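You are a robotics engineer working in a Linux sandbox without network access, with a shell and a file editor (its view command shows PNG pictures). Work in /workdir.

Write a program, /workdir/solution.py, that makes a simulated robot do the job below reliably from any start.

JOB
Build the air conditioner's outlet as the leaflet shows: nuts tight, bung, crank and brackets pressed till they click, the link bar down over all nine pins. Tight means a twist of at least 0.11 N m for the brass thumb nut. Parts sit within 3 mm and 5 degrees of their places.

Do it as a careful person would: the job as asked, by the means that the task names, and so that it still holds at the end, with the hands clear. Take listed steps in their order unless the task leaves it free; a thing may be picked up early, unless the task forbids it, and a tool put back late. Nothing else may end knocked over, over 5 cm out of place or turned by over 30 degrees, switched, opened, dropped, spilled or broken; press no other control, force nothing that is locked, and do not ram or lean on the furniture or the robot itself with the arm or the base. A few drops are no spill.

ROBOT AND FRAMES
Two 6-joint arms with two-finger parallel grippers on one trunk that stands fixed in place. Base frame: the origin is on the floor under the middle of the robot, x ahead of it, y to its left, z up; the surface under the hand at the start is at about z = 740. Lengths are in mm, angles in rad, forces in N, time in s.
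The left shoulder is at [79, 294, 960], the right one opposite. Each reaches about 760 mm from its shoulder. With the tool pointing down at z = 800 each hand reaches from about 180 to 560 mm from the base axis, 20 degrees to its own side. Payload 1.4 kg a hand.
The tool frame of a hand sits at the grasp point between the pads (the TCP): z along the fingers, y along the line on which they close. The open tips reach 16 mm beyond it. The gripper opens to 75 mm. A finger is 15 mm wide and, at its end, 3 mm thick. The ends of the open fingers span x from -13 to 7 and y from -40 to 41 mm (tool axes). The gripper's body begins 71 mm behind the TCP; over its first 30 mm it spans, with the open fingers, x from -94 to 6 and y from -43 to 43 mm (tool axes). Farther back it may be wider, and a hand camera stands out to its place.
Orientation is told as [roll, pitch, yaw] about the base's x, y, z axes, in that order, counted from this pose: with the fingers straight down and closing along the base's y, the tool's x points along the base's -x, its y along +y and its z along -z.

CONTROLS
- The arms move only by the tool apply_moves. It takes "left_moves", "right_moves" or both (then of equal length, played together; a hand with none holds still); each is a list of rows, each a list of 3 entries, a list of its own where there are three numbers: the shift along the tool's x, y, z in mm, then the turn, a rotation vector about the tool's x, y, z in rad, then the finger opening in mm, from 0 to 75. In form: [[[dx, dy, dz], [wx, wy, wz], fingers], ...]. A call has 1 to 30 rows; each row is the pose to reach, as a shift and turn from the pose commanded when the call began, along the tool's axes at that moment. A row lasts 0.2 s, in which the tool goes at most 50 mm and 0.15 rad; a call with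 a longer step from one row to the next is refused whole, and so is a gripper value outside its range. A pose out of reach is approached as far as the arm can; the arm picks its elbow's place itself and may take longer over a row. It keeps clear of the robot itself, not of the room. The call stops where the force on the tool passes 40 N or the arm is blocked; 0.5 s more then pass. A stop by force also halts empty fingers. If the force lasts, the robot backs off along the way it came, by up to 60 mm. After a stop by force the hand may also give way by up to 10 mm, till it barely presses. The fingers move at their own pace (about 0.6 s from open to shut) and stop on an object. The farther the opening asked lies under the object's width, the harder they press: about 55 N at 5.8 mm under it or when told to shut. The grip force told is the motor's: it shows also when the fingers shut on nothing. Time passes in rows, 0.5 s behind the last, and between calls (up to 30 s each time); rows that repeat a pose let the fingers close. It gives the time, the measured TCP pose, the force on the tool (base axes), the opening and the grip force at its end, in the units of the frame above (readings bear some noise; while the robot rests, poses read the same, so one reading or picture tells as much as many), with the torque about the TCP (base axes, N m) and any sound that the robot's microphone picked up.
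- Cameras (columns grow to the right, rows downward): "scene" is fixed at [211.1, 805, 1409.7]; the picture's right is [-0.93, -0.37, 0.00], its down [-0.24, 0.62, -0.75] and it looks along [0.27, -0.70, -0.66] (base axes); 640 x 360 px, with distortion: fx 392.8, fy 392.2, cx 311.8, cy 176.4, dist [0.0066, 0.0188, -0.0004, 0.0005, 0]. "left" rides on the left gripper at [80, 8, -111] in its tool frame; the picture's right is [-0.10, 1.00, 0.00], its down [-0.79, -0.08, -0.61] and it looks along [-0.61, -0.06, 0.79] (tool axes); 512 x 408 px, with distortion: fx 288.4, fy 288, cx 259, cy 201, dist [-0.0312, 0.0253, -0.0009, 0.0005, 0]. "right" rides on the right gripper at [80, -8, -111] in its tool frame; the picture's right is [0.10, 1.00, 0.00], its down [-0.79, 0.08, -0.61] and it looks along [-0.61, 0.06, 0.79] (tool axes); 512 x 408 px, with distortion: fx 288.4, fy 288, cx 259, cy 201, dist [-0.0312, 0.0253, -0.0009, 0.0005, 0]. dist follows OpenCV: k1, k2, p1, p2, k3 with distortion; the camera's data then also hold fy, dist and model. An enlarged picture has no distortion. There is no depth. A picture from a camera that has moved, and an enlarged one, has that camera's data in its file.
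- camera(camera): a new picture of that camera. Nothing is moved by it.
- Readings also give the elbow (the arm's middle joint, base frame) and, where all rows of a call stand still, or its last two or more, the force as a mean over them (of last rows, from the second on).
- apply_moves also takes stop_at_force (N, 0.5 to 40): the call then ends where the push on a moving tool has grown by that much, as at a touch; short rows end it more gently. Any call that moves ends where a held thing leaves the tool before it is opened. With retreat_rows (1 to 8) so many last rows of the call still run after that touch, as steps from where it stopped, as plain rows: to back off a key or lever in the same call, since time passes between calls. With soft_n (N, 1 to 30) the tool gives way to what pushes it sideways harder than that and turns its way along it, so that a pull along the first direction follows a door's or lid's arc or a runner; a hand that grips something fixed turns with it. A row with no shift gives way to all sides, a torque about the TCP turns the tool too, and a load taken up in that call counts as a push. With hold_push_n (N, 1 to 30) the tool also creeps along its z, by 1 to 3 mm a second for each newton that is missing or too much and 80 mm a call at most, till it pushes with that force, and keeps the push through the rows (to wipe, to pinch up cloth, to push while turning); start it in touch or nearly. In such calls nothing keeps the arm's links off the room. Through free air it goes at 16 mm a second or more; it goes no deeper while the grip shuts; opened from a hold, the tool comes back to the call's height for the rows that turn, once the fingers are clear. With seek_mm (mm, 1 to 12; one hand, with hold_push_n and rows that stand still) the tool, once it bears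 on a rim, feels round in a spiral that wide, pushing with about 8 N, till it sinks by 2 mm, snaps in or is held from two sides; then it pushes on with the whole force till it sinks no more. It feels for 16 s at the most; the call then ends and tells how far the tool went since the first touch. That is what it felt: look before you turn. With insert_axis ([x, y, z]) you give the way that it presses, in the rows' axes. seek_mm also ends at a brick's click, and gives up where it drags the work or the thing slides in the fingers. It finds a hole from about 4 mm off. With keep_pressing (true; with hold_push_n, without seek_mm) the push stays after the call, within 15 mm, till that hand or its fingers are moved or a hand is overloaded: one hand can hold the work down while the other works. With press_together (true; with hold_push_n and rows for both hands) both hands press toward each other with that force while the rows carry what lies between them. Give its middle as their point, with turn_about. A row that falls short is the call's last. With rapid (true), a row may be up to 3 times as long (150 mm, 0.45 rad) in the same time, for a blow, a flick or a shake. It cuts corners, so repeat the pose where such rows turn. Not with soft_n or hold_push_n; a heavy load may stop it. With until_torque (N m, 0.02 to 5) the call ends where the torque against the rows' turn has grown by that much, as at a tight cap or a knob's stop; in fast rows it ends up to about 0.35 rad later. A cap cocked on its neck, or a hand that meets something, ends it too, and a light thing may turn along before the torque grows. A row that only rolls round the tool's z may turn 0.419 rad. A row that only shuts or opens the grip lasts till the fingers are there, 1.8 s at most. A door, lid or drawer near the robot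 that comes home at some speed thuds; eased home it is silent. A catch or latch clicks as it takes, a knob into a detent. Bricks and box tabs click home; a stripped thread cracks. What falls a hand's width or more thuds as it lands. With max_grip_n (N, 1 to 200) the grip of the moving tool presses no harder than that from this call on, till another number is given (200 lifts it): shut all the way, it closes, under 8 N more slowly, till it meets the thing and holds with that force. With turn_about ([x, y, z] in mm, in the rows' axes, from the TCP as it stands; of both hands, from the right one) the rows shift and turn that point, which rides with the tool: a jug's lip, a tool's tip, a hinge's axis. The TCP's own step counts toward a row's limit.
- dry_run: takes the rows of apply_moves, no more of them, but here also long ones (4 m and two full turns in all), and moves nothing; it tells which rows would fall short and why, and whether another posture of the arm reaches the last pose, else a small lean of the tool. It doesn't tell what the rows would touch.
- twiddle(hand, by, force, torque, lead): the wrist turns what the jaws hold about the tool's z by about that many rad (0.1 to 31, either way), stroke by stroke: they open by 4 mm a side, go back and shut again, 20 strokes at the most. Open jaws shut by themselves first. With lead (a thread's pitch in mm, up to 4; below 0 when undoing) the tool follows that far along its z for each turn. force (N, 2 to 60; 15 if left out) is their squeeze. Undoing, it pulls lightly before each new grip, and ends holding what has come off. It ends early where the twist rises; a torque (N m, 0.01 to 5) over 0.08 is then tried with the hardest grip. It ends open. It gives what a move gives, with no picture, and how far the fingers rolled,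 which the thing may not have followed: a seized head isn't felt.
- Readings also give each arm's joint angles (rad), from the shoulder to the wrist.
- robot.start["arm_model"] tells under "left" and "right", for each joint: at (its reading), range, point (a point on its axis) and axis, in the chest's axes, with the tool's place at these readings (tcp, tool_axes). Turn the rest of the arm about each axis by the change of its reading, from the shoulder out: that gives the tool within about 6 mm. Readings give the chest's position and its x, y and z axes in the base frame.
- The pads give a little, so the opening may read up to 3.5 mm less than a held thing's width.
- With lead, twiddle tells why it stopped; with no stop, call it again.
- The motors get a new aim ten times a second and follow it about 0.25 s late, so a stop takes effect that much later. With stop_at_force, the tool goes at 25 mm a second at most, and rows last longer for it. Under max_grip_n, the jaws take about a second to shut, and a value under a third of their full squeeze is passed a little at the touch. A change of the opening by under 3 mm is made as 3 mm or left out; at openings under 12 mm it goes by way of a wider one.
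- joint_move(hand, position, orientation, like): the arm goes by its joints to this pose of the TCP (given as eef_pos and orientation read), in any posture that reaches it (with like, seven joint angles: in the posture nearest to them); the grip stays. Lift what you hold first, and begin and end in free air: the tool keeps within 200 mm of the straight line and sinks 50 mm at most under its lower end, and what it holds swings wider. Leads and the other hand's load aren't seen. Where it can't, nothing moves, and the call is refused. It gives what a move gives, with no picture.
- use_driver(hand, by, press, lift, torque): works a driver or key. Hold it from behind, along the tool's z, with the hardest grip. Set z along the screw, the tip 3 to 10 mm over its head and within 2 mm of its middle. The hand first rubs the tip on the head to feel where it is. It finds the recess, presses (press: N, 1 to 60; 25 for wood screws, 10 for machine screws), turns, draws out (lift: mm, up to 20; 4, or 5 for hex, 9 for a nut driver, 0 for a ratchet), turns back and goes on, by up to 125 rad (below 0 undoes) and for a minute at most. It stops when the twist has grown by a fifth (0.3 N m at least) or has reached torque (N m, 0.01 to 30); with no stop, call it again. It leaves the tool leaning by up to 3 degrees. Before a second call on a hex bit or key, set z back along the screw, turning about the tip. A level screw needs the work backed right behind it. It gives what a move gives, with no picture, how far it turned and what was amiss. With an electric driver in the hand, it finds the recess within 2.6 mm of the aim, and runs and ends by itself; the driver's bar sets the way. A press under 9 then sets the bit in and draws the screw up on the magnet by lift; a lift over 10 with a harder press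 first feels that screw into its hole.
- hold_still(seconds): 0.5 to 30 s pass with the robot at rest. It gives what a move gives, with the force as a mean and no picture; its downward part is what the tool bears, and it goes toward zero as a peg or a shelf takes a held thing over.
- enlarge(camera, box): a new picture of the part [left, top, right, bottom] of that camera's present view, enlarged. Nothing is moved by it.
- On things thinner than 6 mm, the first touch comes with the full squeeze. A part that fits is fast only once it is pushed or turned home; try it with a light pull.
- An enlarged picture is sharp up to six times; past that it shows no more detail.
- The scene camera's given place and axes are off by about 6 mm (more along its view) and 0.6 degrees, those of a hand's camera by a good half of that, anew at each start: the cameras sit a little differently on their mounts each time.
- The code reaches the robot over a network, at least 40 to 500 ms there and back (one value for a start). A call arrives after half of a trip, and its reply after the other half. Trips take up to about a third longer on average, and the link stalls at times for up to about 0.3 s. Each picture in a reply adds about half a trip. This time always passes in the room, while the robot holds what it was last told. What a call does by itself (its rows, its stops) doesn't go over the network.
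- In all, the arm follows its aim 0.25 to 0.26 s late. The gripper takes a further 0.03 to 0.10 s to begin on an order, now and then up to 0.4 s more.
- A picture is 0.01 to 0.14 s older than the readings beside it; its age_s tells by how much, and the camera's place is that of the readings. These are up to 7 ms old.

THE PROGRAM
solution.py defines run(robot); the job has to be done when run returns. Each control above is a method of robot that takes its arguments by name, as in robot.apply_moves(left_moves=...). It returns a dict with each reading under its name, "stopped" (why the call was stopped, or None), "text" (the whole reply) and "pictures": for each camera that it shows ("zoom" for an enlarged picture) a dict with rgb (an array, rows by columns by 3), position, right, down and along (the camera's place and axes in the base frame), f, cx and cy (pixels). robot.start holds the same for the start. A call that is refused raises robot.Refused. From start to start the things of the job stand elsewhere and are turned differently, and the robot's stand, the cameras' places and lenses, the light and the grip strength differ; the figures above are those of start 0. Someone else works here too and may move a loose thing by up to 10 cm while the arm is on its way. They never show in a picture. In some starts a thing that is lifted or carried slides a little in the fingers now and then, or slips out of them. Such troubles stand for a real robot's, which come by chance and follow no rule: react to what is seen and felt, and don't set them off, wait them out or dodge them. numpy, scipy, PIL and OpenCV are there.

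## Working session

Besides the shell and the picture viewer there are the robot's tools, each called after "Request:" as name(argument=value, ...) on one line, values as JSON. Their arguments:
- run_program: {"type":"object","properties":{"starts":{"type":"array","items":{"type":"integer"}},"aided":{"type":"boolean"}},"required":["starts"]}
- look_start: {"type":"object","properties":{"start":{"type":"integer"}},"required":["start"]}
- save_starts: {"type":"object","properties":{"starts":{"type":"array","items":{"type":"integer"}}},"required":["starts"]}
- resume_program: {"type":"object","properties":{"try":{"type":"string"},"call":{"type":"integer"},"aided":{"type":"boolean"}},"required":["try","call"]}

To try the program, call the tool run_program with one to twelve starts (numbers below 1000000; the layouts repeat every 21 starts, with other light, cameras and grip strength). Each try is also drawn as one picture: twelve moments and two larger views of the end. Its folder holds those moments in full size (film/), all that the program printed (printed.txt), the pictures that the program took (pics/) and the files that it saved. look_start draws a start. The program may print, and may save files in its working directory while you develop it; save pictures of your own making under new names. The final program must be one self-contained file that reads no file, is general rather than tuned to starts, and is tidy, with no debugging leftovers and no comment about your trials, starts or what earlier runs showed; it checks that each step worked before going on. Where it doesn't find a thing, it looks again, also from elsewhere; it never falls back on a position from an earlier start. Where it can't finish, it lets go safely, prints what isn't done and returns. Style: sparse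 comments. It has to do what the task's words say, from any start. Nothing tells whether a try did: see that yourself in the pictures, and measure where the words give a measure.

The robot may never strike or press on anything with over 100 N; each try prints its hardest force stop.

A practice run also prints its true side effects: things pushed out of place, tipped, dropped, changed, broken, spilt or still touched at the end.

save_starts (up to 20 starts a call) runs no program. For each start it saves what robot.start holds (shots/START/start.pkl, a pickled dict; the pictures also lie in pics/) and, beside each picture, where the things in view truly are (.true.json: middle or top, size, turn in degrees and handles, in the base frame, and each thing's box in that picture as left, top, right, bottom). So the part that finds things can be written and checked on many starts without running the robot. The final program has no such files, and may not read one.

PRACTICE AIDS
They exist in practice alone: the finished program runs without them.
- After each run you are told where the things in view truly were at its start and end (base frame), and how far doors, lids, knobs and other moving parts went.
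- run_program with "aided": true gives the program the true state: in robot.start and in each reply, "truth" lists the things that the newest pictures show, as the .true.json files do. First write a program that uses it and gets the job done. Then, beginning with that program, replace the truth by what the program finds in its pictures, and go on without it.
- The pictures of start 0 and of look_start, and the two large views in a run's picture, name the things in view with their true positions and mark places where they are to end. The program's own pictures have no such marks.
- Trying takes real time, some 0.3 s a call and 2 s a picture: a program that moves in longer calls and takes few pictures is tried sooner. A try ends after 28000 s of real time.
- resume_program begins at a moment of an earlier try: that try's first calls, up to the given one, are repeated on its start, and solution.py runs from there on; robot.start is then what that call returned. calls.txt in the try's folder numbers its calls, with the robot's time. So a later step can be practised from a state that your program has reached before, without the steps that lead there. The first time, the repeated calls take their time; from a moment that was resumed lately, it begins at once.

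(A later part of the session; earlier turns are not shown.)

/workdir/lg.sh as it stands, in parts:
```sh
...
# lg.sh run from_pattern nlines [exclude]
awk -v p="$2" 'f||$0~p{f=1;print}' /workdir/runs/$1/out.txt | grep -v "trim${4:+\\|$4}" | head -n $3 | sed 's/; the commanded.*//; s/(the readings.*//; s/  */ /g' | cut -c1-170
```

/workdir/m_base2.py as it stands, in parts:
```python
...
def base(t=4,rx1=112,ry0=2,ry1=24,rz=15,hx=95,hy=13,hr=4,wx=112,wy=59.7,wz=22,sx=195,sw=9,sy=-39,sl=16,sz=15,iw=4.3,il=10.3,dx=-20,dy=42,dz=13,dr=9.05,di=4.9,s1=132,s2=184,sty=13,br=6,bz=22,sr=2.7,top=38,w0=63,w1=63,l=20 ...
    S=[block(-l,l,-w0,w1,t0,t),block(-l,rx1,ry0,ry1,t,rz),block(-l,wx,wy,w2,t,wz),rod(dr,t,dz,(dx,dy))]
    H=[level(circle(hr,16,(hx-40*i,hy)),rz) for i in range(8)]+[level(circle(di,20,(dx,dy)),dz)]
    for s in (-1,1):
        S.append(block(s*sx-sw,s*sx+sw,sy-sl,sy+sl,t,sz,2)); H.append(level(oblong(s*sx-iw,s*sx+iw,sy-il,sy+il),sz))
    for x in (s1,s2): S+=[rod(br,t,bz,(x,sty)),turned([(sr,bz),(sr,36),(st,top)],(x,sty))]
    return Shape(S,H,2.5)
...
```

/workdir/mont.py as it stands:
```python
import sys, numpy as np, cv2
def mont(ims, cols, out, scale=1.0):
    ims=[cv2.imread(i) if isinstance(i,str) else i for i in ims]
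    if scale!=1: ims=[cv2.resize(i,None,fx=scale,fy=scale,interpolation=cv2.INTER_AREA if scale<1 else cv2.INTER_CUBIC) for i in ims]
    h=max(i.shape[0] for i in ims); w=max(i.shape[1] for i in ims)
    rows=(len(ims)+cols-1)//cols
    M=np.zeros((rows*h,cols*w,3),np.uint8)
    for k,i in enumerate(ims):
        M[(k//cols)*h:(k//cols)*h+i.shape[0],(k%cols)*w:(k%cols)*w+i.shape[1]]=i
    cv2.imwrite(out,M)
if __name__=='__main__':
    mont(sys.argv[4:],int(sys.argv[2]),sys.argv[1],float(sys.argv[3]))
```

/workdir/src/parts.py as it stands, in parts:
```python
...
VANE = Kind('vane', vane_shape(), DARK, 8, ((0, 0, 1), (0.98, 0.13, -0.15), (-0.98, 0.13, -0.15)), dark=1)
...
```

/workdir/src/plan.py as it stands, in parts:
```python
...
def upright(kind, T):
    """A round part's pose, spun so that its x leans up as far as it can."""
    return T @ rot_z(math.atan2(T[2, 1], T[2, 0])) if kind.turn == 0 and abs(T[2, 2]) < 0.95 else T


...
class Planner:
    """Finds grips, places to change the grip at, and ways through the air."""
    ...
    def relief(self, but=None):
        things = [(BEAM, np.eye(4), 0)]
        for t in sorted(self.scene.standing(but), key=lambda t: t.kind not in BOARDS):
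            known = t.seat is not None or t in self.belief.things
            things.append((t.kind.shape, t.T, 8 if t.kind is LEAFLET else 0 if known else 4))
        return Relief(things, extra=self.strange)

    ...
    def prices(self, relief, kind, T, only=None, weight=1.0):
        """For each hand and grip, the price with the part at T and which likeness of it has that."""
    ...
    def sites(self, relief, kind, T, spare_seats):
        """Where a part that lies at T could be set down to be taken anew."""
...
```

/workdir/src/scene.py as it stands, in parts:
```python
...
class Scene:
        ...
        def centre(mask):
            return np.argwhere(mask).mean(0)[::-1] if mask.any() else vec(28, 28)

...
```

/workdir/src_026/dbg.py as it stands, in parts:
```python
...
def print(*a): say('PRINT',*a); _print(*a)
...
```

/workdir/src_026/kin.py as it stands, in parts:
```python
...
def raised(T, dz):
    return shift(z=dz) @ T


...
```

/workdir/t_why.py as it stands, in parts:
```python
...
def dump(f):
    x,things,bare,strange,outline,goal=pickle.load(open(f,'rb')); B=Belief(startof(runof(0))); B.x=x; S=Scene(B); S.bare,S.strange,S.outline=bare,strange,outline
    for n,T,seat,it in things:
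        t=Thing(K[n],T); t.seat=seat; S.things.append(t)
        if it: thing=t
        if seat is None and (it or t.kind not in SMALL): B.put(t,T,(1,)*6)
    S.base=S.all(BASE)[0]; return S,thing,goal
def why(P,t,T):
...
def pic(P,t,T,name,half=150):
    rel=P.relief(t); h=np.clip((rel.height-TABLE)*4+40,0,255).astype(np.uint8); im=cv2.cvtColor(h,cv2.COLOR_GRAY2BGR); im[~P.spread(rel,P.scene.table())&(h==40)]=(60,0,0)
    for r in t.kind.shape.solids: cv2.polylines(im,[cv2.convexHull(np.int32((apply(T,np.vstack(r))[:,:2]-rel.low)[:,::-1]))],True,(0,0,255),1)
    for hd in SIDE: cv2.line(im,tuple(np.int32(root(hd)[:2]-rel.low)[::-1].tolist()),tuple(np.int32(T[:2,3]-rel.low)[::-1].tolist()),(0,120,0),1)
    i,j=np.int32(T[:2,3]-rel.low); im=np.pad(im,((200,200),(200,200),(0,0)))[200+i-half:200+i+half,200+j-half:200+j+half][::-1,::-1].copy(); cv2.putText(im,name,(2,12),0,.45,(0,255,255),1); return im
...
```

```bash
cd /workdir; awk 'NR>=714 && NR<=775' runs/026_start44/out.txt | grep -v "trim\|misfit" | sed 's/; the commanded.*//; s/(the readings.*//; s/  */ /g' | cut -c1-150; echo ...; awk 'NR>=978 && NR<=1012' runs/026_start44/out.txt | grep -v "trim\|misfit" | sed 's/  */ /g' | cut -c1-150; grep "thing vane " runs/026_start44/out.txt | sed -n '10,18p'
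```

```text
1652 c706 FIT vane [-185. 13. 5.] cpu287
1662 c709 v238 see base 0.91/72 s1 [ 0.3 -0.4 -0.2 -0. 0. 0.1] 
1662 c709 v238 see vane block 0.75/100 s3 [ 0.3 0.9 0.4 0.1 -0.1 0.1] 
1662 c710 v239 see vane 0.24/106 s22 [17.9 15.7 2.4 -2.5 3.7 6.3] BAD
1662 c710 examine vane False [378.8 169.9 739.7] y-1 t1 w0.00
1672 c713 v240 see base 0.94/60 s0 [ 0. -0.6 0.3 -0. -0. -0.1] 
1672 c713 v240 see vane block 0.92/71 s1 [-0. 0.1 0.5 0.1 -0. -0. ] 
1672 c714 v241 see vane 0.31/121 s7 [-15.9 2.9 -0.4 0.2 -0.9 -1.7] BAD
1672 c714 examine vane False [378.8 169.9 739.7] y-1 t1 w0.00
1681 c717 v242 see vane block 0.98/70 s3 [ 0.2 -1.9 -0.4 -0. 0.1 -0.2] 
1681 c718 v243 see vane 0.35/110 s3 [ 0.2 -1.2 -3.3 -12. 0.1 -0.2] BAD
1681 c718 examine vane False [382.9 214.7 740.5] y156 t18 w0.99
1695 c721 v244 see base 0.96/74 s1 [ 0.6 -0.8 1.2 -0.1 -0.1 -0. ] 
1695 c721 v244 see vane block 0.80/90 s2 [-0.6 0.3 -0.3 0. 0.1 0. ] 
1695 c722 v245 see vane 0.62/124 s0 [ 0.6 0.1 -0.5 0.3 -0.1 0.3] 
1695 c722 examine vane True [392.6 194.4 748.6] y9 t88 w1.00
1695 c722 carry vane left w4.4 cost19.5 from [373.7 263.4 758.3] y-89 t18 to [434.3 285.5 815.3] y135 t70 vane block
1726 c724 v246 see vane 0.28/108 s6 [ 3.3 -0.7 0.5 -0.3 -0.3 -1. ] BAD
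1726 c724 PRINT again: the vane does not lie as it did
1731 c726 v247 see base 0.99/53 s4 [ 2. 1.8 0.1 0.1 -0.2 0.2] 
1731 c726 v247 see vane block 0.97/88 s1 [-0.1 0.4 0. 0. 0. 0. ] 
1731 c727 v248 see vane 0.46/139 s1 [-0.6 -0.8 -1.1 -3.8 4.4 -1.8] BAD
1731 c727 examine vane False [380.5 191.7 756.5] y-175 t85 w1.00
1738 c729 v249 see base 0.97/26 s0 [-0.2 0.1 -0.3 0. 0.1 -0. ] 
1738 c729 v249 see vane block 0.84/95 s2 [ 0.6 -0.1 0.3 0.1 -0.1 0. ] 
1738 c730 v250 see vane 0.43/138 s0 [ 0.4 0.3 -0.3 -1.5 -0.5 -1.1] BAD
1738 c730 examine vane False [387.9 195.1 749.1] y122 t77 w0.99
1746 c732 v251 see vane block 0.98/72 s0 [ 0.2 -0.3 0. -0. -0. 0. ] 
1746 c733 v252 see vane 0.29/150 s1 [ 1.6 3.9 -0.1 -0.2 0.1 -2.3] BAD
1746 c733 examine vane False [387.9 195.1 749.1] y122 t77 w0.00
1758 c735 v253 see base 0.96/68 s1 [ 1.3 0.4 0.5 0. -0.2 -0. ] 
1758 c735 v253 see vane block 0.99/68 s0 [ 0.1 -0.2 -0.2 -0. 0. 0. ] 
1758 c736 v254 see vane 0.20/134 s6 [10.2 8.4 0. -1.3 -1.5 -2.7] BAD
1758 c736 examine vane False [387.9 195.1 749.1] y122 t77 w0.00
1758 c736 forget vane [387.9 195.1 749.1] y122 t77
1758 c736 PRINT again: the vane is not where it seemed to be
1758 c736 search vane
1768 c738 v255 see base 0.99/76 s1 [ 1. 1.1 -0. 0.1 -0.1 0.2] 
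1768 c738 v255 see vane block 0.99/92 s1 [-0.1 0.5 0. 0. 0. 0. ] 
1776 c741 v256 see vane block 0.97/96 s14 [ 0.8 4. -0.2 0.3 -0.1 0.4] 
1776 c742 v257 see vane 0.81/119 s0 [ 0.2 0.1 0.2 -0.3 -0. -0. ] 
1776 c742 examine vane True [522.9 423.8 740. ] y-177 t0 w1.37
1776 c742 carry vane left w2.5 cost3.9 from [522.6 429.8 790. ] y93 t20 to [570.6 138.5 794.6] y161 t20 base
1786 c745 v258 see vane 0.82/115 s10 [ 0.9 4.4 0.8 0.3 -0. 0.4] 
1789 c747 v259 see vane 0.78/105 s2 [-0.5 1.1 0.2 -0. 0. 0.2] 
1794 c749 v260 see vane 0.80/127 s0 [-0. 0.6 0.4 0.2 0. 0.1] 
1801 c754 v261 held vane 0.81/62 s1 [ 0.7 0.1 -1.5 0. -0.2 -0.1] 
1801 c754 picked inhand [ 0. 0. -0.1 0.1 -0.2 -0.2]
1801 c754 place w 1.6 57.9
...
2126 c911 FIT vane [-25. 13. 5.] cpu418
2135 c914 v326 see base 0.98/46 s1 [ 1.4 0.9 0.5 0. -0.1 0. ] 
2135 c914 v326 see vane block 0.97/85 s7 [-1. -2. -0.3 -0. 0. -0.1] 
2135 c915 v327 see vane 0.48/134 s1 [-1.5 -0.7 0.6 -5.1 4.5 -2.5] BAD
2135 c915 examine vane False [380.7 191.5 755.9] y-176 t86 w1.00
2143 c917 v328 see base 0.99/27 s0 [-0.4 0.1 -0.5 0. 0.1 0. ] 
2143 c917 v328 see vane block 0.86/98 s1 [-0.3 0.1 0.5 0.1 -0. 0. ] 
2143 c918 v329 see vane 0.40/142 s1 [ 2.3 1.2 -2. -0.3 -1.5 0.7] BAD
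2143 c918 examine vane False [389.8 196.4 746.1] y119 t73 w0.97
2151 c920 v330 see vane block 0.98/74 s1 [-0.5 -0.7 -0.2 -0. 0.1 -0. ] 
2151 c921 v331 see vane 0.26/164 s1 [ 1.7 4.9 0.1 -1.1 0.5 -1.5] BAD
2151 c921 examine vane False [389.8 196.4 746.1] y119 t73 w0.00
2163 c923 v332 see base 0.96/56 s6 [ 2.7 1.8 0.3 0.1 -0.2 0.2] 
2163 c923 v332 see vane block 0.99/69 s5 [-0.7 -1. -0.1 -0.1 0. -0.1] 
2163 c924 v333 see vane 0.21/136 s4 [ 5. 3.6 0.9 -0.2 0.4 -10.1] BAD
2163 c924 examine vane False [389.8 196.4 746.1] y119 t73 w0.00
2163 c924 forget vane [389.8 196.4 746.1] y119 t73
2163 c924 PRINT again: the vane is not where it seemed to be
2163 c924 search vane
2170 c926 v334 see base 1.00/9 s0 [ 0.7 0. 0.4 -0. -0.1 0. ] 
2170 c926 v334 see vane block 0.99/78 s1 [-0.4 0.1 0.2 -0. -0. -0.1] 
2177 c928 v335 see vane block 0.97/103 s0 [ 0.2 -0. 0.5 0.1 -0.1 -0. ] 
2183 c930 v336 see vane block 0.84/119 s4 [ 0.3 1.2 -1.3 0.1 0.1 0.3] 
2188 c932 v337 see base 0.98/61 s3 [ 1.3 1.6 -0.2 0.1 -0. 0.2] 
2188 c932 v337 see vane block 0.99/93 s1 [-0.6 0. 0. 0. 0. 0. ] 
 254 c107   thing vane block [549.5 290.1 740.2] y0 t0 w0.78
 254 c107   thing vane [510.9 312.8 744.4] y-87 t0 w1.45
 254 c107   thing vane [737.6 373.5 739.9] y-31 t1 w1.41
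 254 c107   thing vane [589.8 460.3 739.9] y-145 t1 w1.36
 254 c107   thing vane [603.6 388.1 740.2] y-93 t0 w1.35
 254 c107   thing vane [378.8 169.9 739.7] y-1 t1 w1.33
 254 c107   thing vane [525.5 426.2 739.9] y-178 t0 w1.33
 254 c107   thing vane [585.9 272.5 755. ] y-92 t0 w1.30
 254 c107   thing vane [386.4 426.5 739.9] y166 t1 w1.29
```

```bash
cd /workdir/runs/026_start44; python ../../mont.py ../../v/a.jpg 3 1 v238.jpg v239.jpg v241.jpg v243.jpg v245.jpg v248.jpg v250.jpg v252.jpg v254.jpg
```

```text
(no output)
```

View /workdir/v/a.jpg

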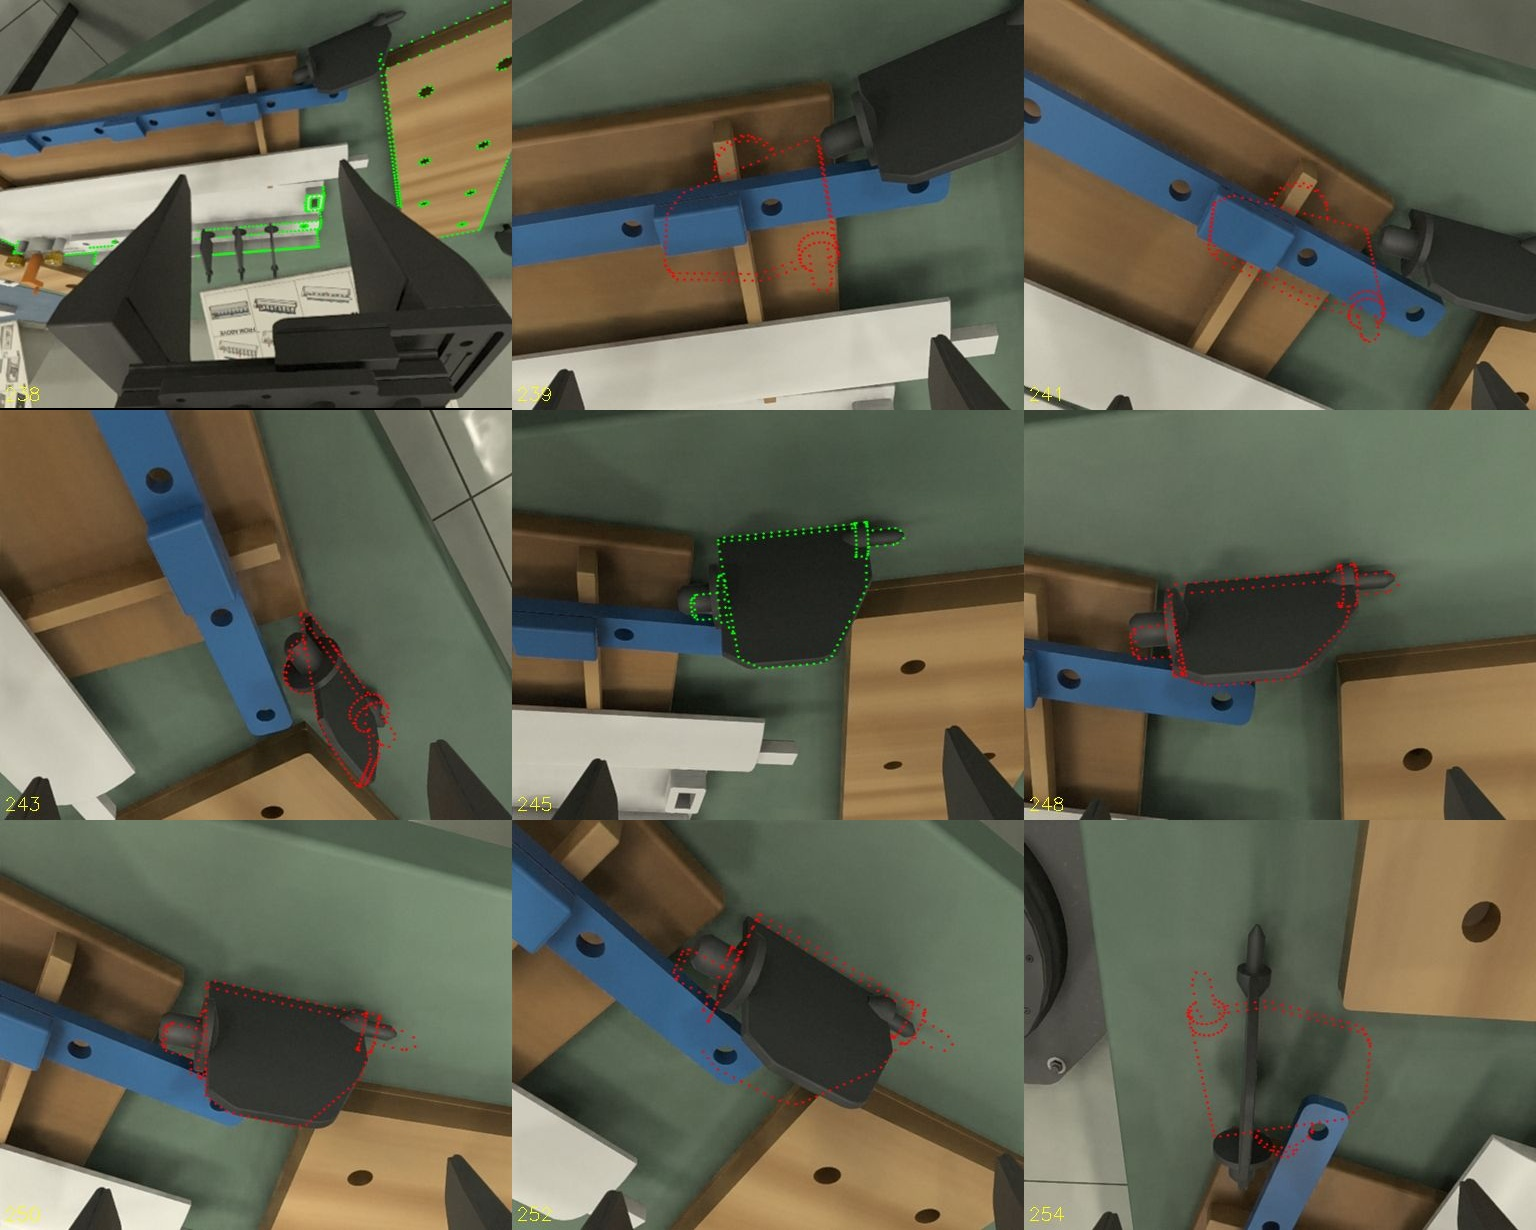

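```bash
cd /workdir; awk 'NR>=953' runs/026_start62/out.txt | grep -v "trim\|misfit\|see base\|see vane block\|  thing" | sed 's/; the commanded.*//; s/(the readings.*//; s/  */ /g' | cut -c1-130 | head -70; ls runs/026_start62/*.pkl
```

```text
1959 c959 FIT vane [15. 13. 5.] cpu301
1968 c963 v329 see vane 0.50/140 s0 [ 0.3 -0.3 -0.2 0. 0. -0. ] BAD
1968 c963 examine vane False [628.8 291.8 750.6] y-104 t86 w1.00
1978 c967 v331 see vane 0.60/152 s0 [ 0.5 -0. -0.5 -0. -0. 0. ] 
1978 c967 examine vane True [629.3 292.3 750.5] y-105 t86 w1.00
1988 c971 v333 see vane 0.63/132 s1 [ 0.1 -0.4 -0.6 -0.3 -0. -0.2] 
1988 c971 shortfall 0
1988 c971 pull vane 6 ('left', '[654.5 310.5 766.3] y-75 t25', array([-25. , 43.3, 0. ]))
1992 c972 ! l F [0.4 0. 1.1] M [-0.01, 0.0, -0.01] z832.4 w 0.0
1997 c973 ! l F [-10.1 -1.1 0.5] M [-0.02, -0.04, 0.03] z813.0 w 0.0
1999 c974 ! l F [-0.4 0.4 1.1] M [-0.05, 0.04, -0.02] z792.6 w 0.0
1999 c975 v334 see vane 0.61/108 s1 [ 1. 0.6 0.4 0. -0.4 0.1] 
2002 c976 ! l F [ 0.5 -0.2 1.1] M [-0.01, 0.02, -0.01] z770.0 w 0.0
2004 c977 ! l F [-2.6 1.4 4.3] M [0.0, 0.03, -0.03] z763.4 w 0.0
2010 c978 ! l F [-4.6 -2. 2. ] M [-0.08, -0.09, -0.01] z763.1 w 0.0
2012 c979 ! l F [ 3.9 0.9 -1.4] M [-0.01, 0.02, -0.01] z792.0 w 0.0
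2018 c983 v336 see vane 0.67/119 s0 [ 0.4 -0.1 0.4 -0.1 -0.2 0. ] 
2018 c983 examine vane True [617.8 318.6 750.9] y166 t81 w1.25
2018 c983 shortfall 0
2018 c983 pull vane 0 None
2018 c983 PRINT again: no grip reaches the vane and its place
2027 c986 v338 see vane 0.60/142 s0 [ 0.5 -0.2 0.3 -0.2 -0.2 0. ] 
2027 c986 examine vane True [617.6 318.7 750.9] y167 t81 w1.18
2035 c990 v340 see vane 0.65/116 s1 [ 0.4 -0.4 0.2 0.1 -0.1 -0.2] 
2035 c990 shortfall 0
2035 c990 pull vane 0 None
2035 c990 PRINT again: no grip reaches the vane and its place
2040 c993 v342 see vane 0.62/142 s0 [ 0.5 -0.1 0.3 -0.4 -0.2 0. ] 
2040 c993 examine vane True [617.5 319.5 750.9] y168 t81 w1.19
2048 c997 v344 see vane 0.66/114 s2 [ 0.4 -1.1 0.1 0.2 -0. -0.4] 
2048 c997 shortfall 0
2048 c997 pull vane 0 None
2048 c997 PRINT again: no grip reaches the vane and its place
2053 c1000 v346 see vane 0.59/142 s0 [ 0.4 -0.1 0.5 -0.3 -0.2 0. ] 
2053 c1000 examine vane True [617.6 319.5 750.9] y167 t81 w1.16
2061 c1004 v348 see vane 0.66/115 s1 [ 0.1 -0.5 0.2 0.1 -0.1 -0.2] 
2061 c1004 shortfall 0
2061 c1004 pull vane 0 None
2061 c1004 PRINT again: no grip reaches the vane and its place
2066 c1007 v350 see vane 0.58/142 s0 [ 0.3 -0.1 0.4 -0.4 -0.3 0. ] 
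2066 c1007 examine vane True [617.5 319.8 750.9] y168 t81 w1.15
2074 c1011 v352 see vane 0.65/115 s3 [ 0.4 -1.5 -0. 0.3 0. -0.3] 
2074 c1011 shortfall 0
2074 c1011 pull vane 0 None
2074 c1011 PRINT again: no grip reaches the vane and its place
2078 c1014 v354 see vane 0.59/141 s0 [ 0.3 -0.1 0.5 -0.3 -0.2 0. ] 
2078 c1014 examine vane True [617.5 319.9 750.9] y167 t81 w1.17
2086 c1018 v356 see vane 0.65/115 s1 [ 0.2 -0.8 0.2 0.2 -0.1 -0.2] 
2086 c1018 shortfall 0
2086 c1018 pull vane 0 None
2086 c1018 PRINT again: no grip reaches the vane and its place
2091 c1021 v358 see vane 0.61/141 s0 [ 0.2 -0.1 0.6 -0.3 -0.2 0. ] 
2091 c1021 examine vane True [617.4 320. 751. ] y167 t81 w1.18
2099 c1025 v360 see vane 0.66/115 s1 [ 0.3 -0.8 0.1 0.1 -0. -0.3] 
2099 c1025 shortfall 0
2099 c1025 pull vane 0 None
2099 c1025 PRINT again: no grip reaches the vane and its place
2103 c1028 v362 see vane 0.62/141 s0 [ 0.2 -0. 0.4 -0.3 -0.3 0. ] 
2103 c1028 examine vane True [617.4 320. 750.9] y167 t81 w1.19
2111 c1032 v364 see vane 0.65/117 s2 [ 0.3 -1. 0.2 0.3 -0. -0.5] 
2111 c1032 shortfall 0
2111 c1032 pull vane 0 None
2111 c1032 PRINT again: no grip reaches the vane and its place
2116 c1035 v366 see vane 0.60/141 s0 [ 0.1 -0. 0.5 -0.4 -0.3 0. ] 
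2116 c1035 examine vane True [617.3 320.1 750.9] y167 t81 w1.18
2124 c1039 v368 see vane 0.64/116 s1 [ 0.4 -0.8 0.2 0.3 0. -0.3] 
2124 c1039 shortfall 0
2124 c1039 pull vane 0 None
2124 c1039 PRINT again: no grip reaches the vane and its place
2124 c1039 PRINT stopped: the vane could not be fitted
runs/026_start62/fits.pkl
runs/026_start62/nogrip1004.pkl
runs/026_start62/nogrip1011.pkl
runs/026_start62/nogrip1018.pkl
runs/026_start62/nogrip1025.pkl
runs/026_start62/nogrip1032.pkl
runs/026_start62/nogrip1039.pkl
runs/026_start62/nogrip971.pkl
runs/026_start62/nogrip983.pkl
runs/026_start62/nogrip990.pkl
runs/026_start62/nogrip997.pkl
```

```bash
cd /workdir; cat t_why.py; cd runs/026_start62; python ../../mont.py ../../v/a.jpg 2 1 v335.jpg v336.jpg v339.jpg v340.jpg
```

```text
from t_plan import *
K={k.name:k for k in KINDS}
def dump(f):
    x,things,bare,strange,outline,goal=pickle.load(open(f,'rb')); B=Belief(startof(runof(0))); B.x=x; S=Scene(B); S.bare,S.strange,S.outline=bare,strange,outline
    for n,T,seat,it in things:
        t=Thing(K[n],T); t.seat=seat; S.things.append(t)
        if it: thing=t
        if seat is None and (it or t.kind not in SMALL): B.put(t,T,(1,)*6)
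    S.base=S.all(BASE)[0]; return S,thing,goal
def why(P,t,T):
    rel=P.relief(t); g=P.grips(t.kind); like=likenesses(t.kind); out=[]
    for hand in SIDE:
        if shoulder_distance(hand,T[:3,3])>800: continue
        Ts,cl,w=[],[],[]
        for Sm in like:
            c=g.clear(T@Sm); k=c<np.inf; Ts+=list(T@Sm@g.G[k]); cl+=list(c[k]); w+=list(g.width[k])
        Ts,cl,w=map(np.array,(Ts,cl,w))
        if not len(Ts): out.append('noclear'); continue
        e=P.reach(hand,Ts); r=np.minimum(rel.room(Ts,cl+4.5),rel.room(Ts,w)); a=P.allowed(hand,Ts,cl+14)
        out.append('%s r%.0f n%d reach%d room%d both%d allowed%d bestroom%.1f bestease%.2f'%(hand[0],shoulder_distance(hand,T[:3,3]),len(Ts),(e>.045).sum(),(r>0).sum(),((e>.045)&(r>0)).sum(),((e>.045)&(r>0)&a).sum(),r[e>.045].max(initial=-99),e[r>0].max(initial=-9)))
    return ' | '.join(out)
def pic(P,t,T,name,half=150):
    rel=P.relief(t); h=np.clip((rel.height-TABLE)*4+40,0,255).astype(np.uint8); im=cv2.cvtColor(h,cv2.COLOR_GRAY2BGR); im[~P.spread(rel,P.scene.table())&(h==40)]=(60,0,0)
    for r in t.kind.shape.solids: cv2.polylines(im,[cv2.convexHull(np.int32((apply(T,np.vstack(r))[:,:2]-rel.low)[:,::-1]))],True,(0,0,255),1)
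    for hd in SIDE: cv2.line(im,tuple(np.int32(root(hd)[:2]-rel.low)[::-1].tolist()),tuple(np.int32(T[:2,3]-rel.low)[::-1].tolist()),(0,120,0),1)
    i,j=np.int32(T[:2,3]-rel.low); im=np.pad(im,((200,200),(200,200),(0,0)))[200+i-half:200+i+half,200+j-half:200+j+half][::-1,::-1].copy(); cv2.putText(im,name,(2,12),0,.45,(0,255,255),1); return im
if __name__=='__main__':
    ims=[]
    for s,k,p in ((2,BRACKET,(773,-267)),(3,BRACKET,(764,-384)),(7,CRANK,(605,-376)),(10,NUT,(226,-405)),(11,CRANK,(319,-305)),(14,BRACKET,(642,80)),(17,NUT,(438,-233)),(19,BRACKET,(652,7))):
        S=scene(s); P=Planner(S); P.grips=GR.get; t=min(S.all(k),key=lambda t:np.linalg.norm(t.T[:2,3]-p)); T=upright(k,t.T); print(s,k.name,T[:3,3].round(),T[2,:3].round(1),why(P,t,T)); ims.append(pic(P,t,T,f'{s} {k.name}'))
    for f in ('20/nogrip54','29/nogrip260','26/nogrip891','37/nogrip728'):
        S,t,g=dump(f'runs/024_start{f}.pkl'); P=Planner(S); P.grips=GR.get; T=upright(t.kind,t.T); print(f,t.kind.name,T[:3,3].round(),T[2,:3].round(1),why(P,t,T),'\n    goal',why(P,t,S.base.T@g)); ims.append(pic(P,t,T,f))
    cv2.imwrite('v/a.jpg',np.vstack([np.hstack(ims[i:i+4]) for i in range(0,12,4)]))
```

View /workdir/v/a.jpg

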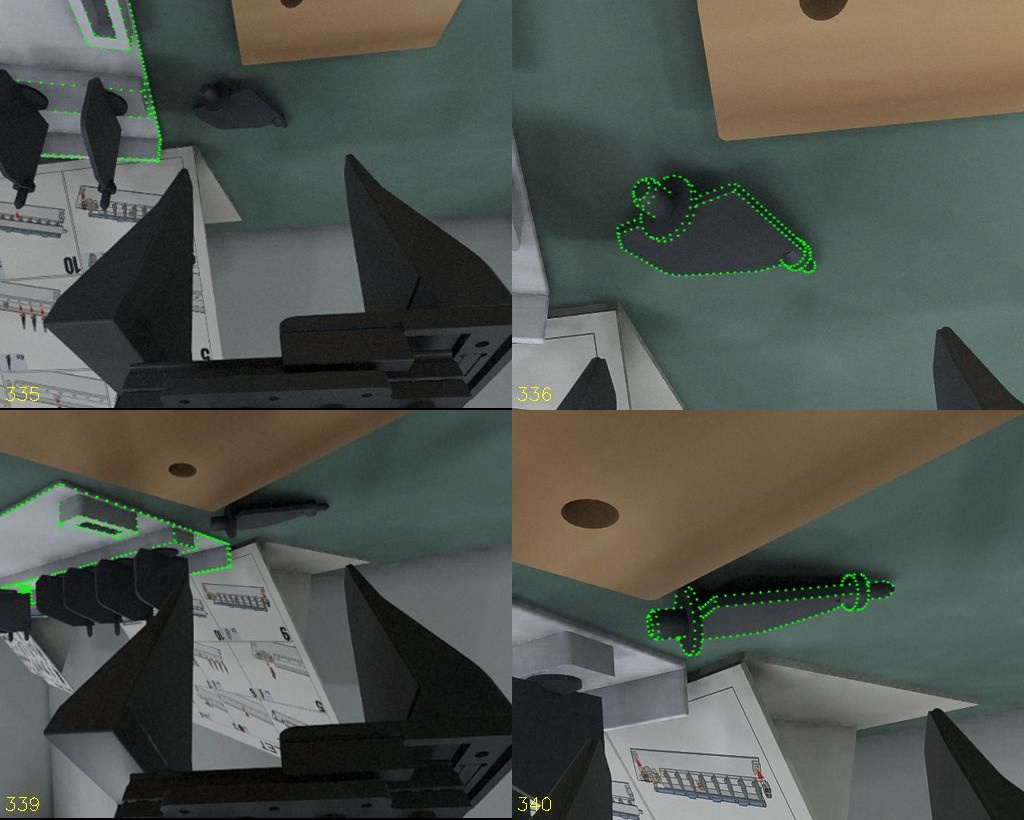

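```bash
cd /workdir; sed -n 1,25p t_plan.py; cat > /tmp/w.py <<'E'
from t_why import *
ims=[]
for f in ('62/nogrip971','62/nogrip983'):
    S,t,g=dump(f'runs/026_start{f}.pkl'); P=Planner(S); T=upright(t.kind,t.T); print(f,t.kind.name,T[:3,3].round(),T[2,:3].round(2),why(P,t,T),'\n    goal',why(P,t,S.base.T@g)); ims.append(cv2.resize(pic(P,t,T,f),None,fx=2,fy=2))
    rel=P.relief(t); first=P.prices(rel,t.kind,T)[0]; last=P.prices(rel,t.kind,raised(S.base.T@g,1))[0]; print(np.isfinite(first).sum(1),np.isfinite(last).sum(1),len(P.sites(rel,t.kind,T,[])))
    G=P.grips(VANE)
    for h,i in np.argwhere(np.isfinite(first))[:12]: print('  ',h,G.centre[i].round(),G.width[i].round(1),first[h,i].round(1))
cv2.imwrite('v/a.jpg',np.hstack(ims))
E
cp /tmp/w.py t_w.py; time python t_w.py
```

```text
from off import *
def scene(s):
    B=Belief(startof(runof(s))); S=Scene(B); K={k.name:k for k in KINDS}
    for n,T in pickle.load(open(f'v/scene{s}.pkl','rb')):
        if n in K: t=Thing(K[n],T); S.things.append(t); B.put(t,T,(1,)*6)
        else: setattr(S,n,T)
    FIX={3:(NUT,(507,-401,740),100),7:(NUT,(435,-279,740),200),19:(BUNG,(497,-248,744),0),10:(NUT,(242,-399,755),None),12:(NUT,(542,-150,755),None),6:(NUT,(391,-251,740),None)}
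    if s in FIX:
        k,p,yaw=FIX[s]; t=min(S.all(k),key=lambda t:np.linalg.norm(t.T[:3,3]-p)); t.T=pose(p)@(k.rests[0] if yaw is None else rot_z(yaw*DEG)@k.rests[1])
    for t in S.things:
        if t.kind in SMALL and abs(t.T[2,2])>.98: t.T=shift(*t.T[:3,3])@rot_z(heading(t.T))@(np.eye(4) if t.T[2,2]>0 else rot_x(math.pi))
        if t.kind in SMALL:
            r=min(t.kind.rests,key=lambda r:np.linalg.norm(r[2,:3]-upright(t.kind,t.T)[2,:3])); t.T=upright(t.kind,t.T); d=t.T@inv(r); t.T=pose(d[:3,3])@rot_z(heading(d))@r
            low=apply(t.T,t.kind.shape.corners)[:,2].min(); fl=min((f for f,_ in S.floors(t.middle())),key=lambda f:abs(f-low)); t.T=raised(t.T,fl-low)
        if t.kind in(BAR,LOUVRE): t.T=shift(*t.T[:2,3],758)@rot_z(heading(t.T))
    S.base=S.all(BASE)[0]; return S
def tilt(T): return math.acos(min(1,-T[2,2]))/DEG
def one(s):
    S=scene(s); P=Planner(S); P.grips=GR.get; out=[]; t0=time.time()
    def slide(far):
        plan=P.haul(far)
        if plan is None: return 'NOHAUL%d'%far
        with P.drawn_in(far): Ts=[(t,t.T) for t in S.things]
        for t,T in Ts: t.T=T
        return 'SLIDE(%d,%s,t%.0f,w%d)'%(far,plan[0][0],tilt(S.base.T@plan[1]),plan[2])
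62/nogrip971 vane [630. 293. 750.] [-0.99 -0.08 -0.07] l r570 n251 reach29 room1 both0 allowed0 bestroom-20.7 bestease0.00 
    goal l r556 n1161 reach191 room804 both139 allowed139 bestroom51.2 bestease1.28 | r r628 n1161 reach127 room804 both37 allowed37 bestroom37.7 bestease1.07
[0 0] [139  37] 281
62/nogrip983 vane [618. 319. 751.] [-0.98  0.13 -0.15] l r558 n259 reach34 room2 both0 allowed0 bestroom-30.8 bestease0.00 
    goal l r556 n1161 reach191 room804 both139 allowed139 bestroom51.2 bestease1.28 | r r628 n1161 reach127 room804 both37 allowed37 bestroom38.8 bestease1.07
[0 0] [139  37] 240
real	0m10.559s
user	0m10.433s
sys	0m0.349s
```

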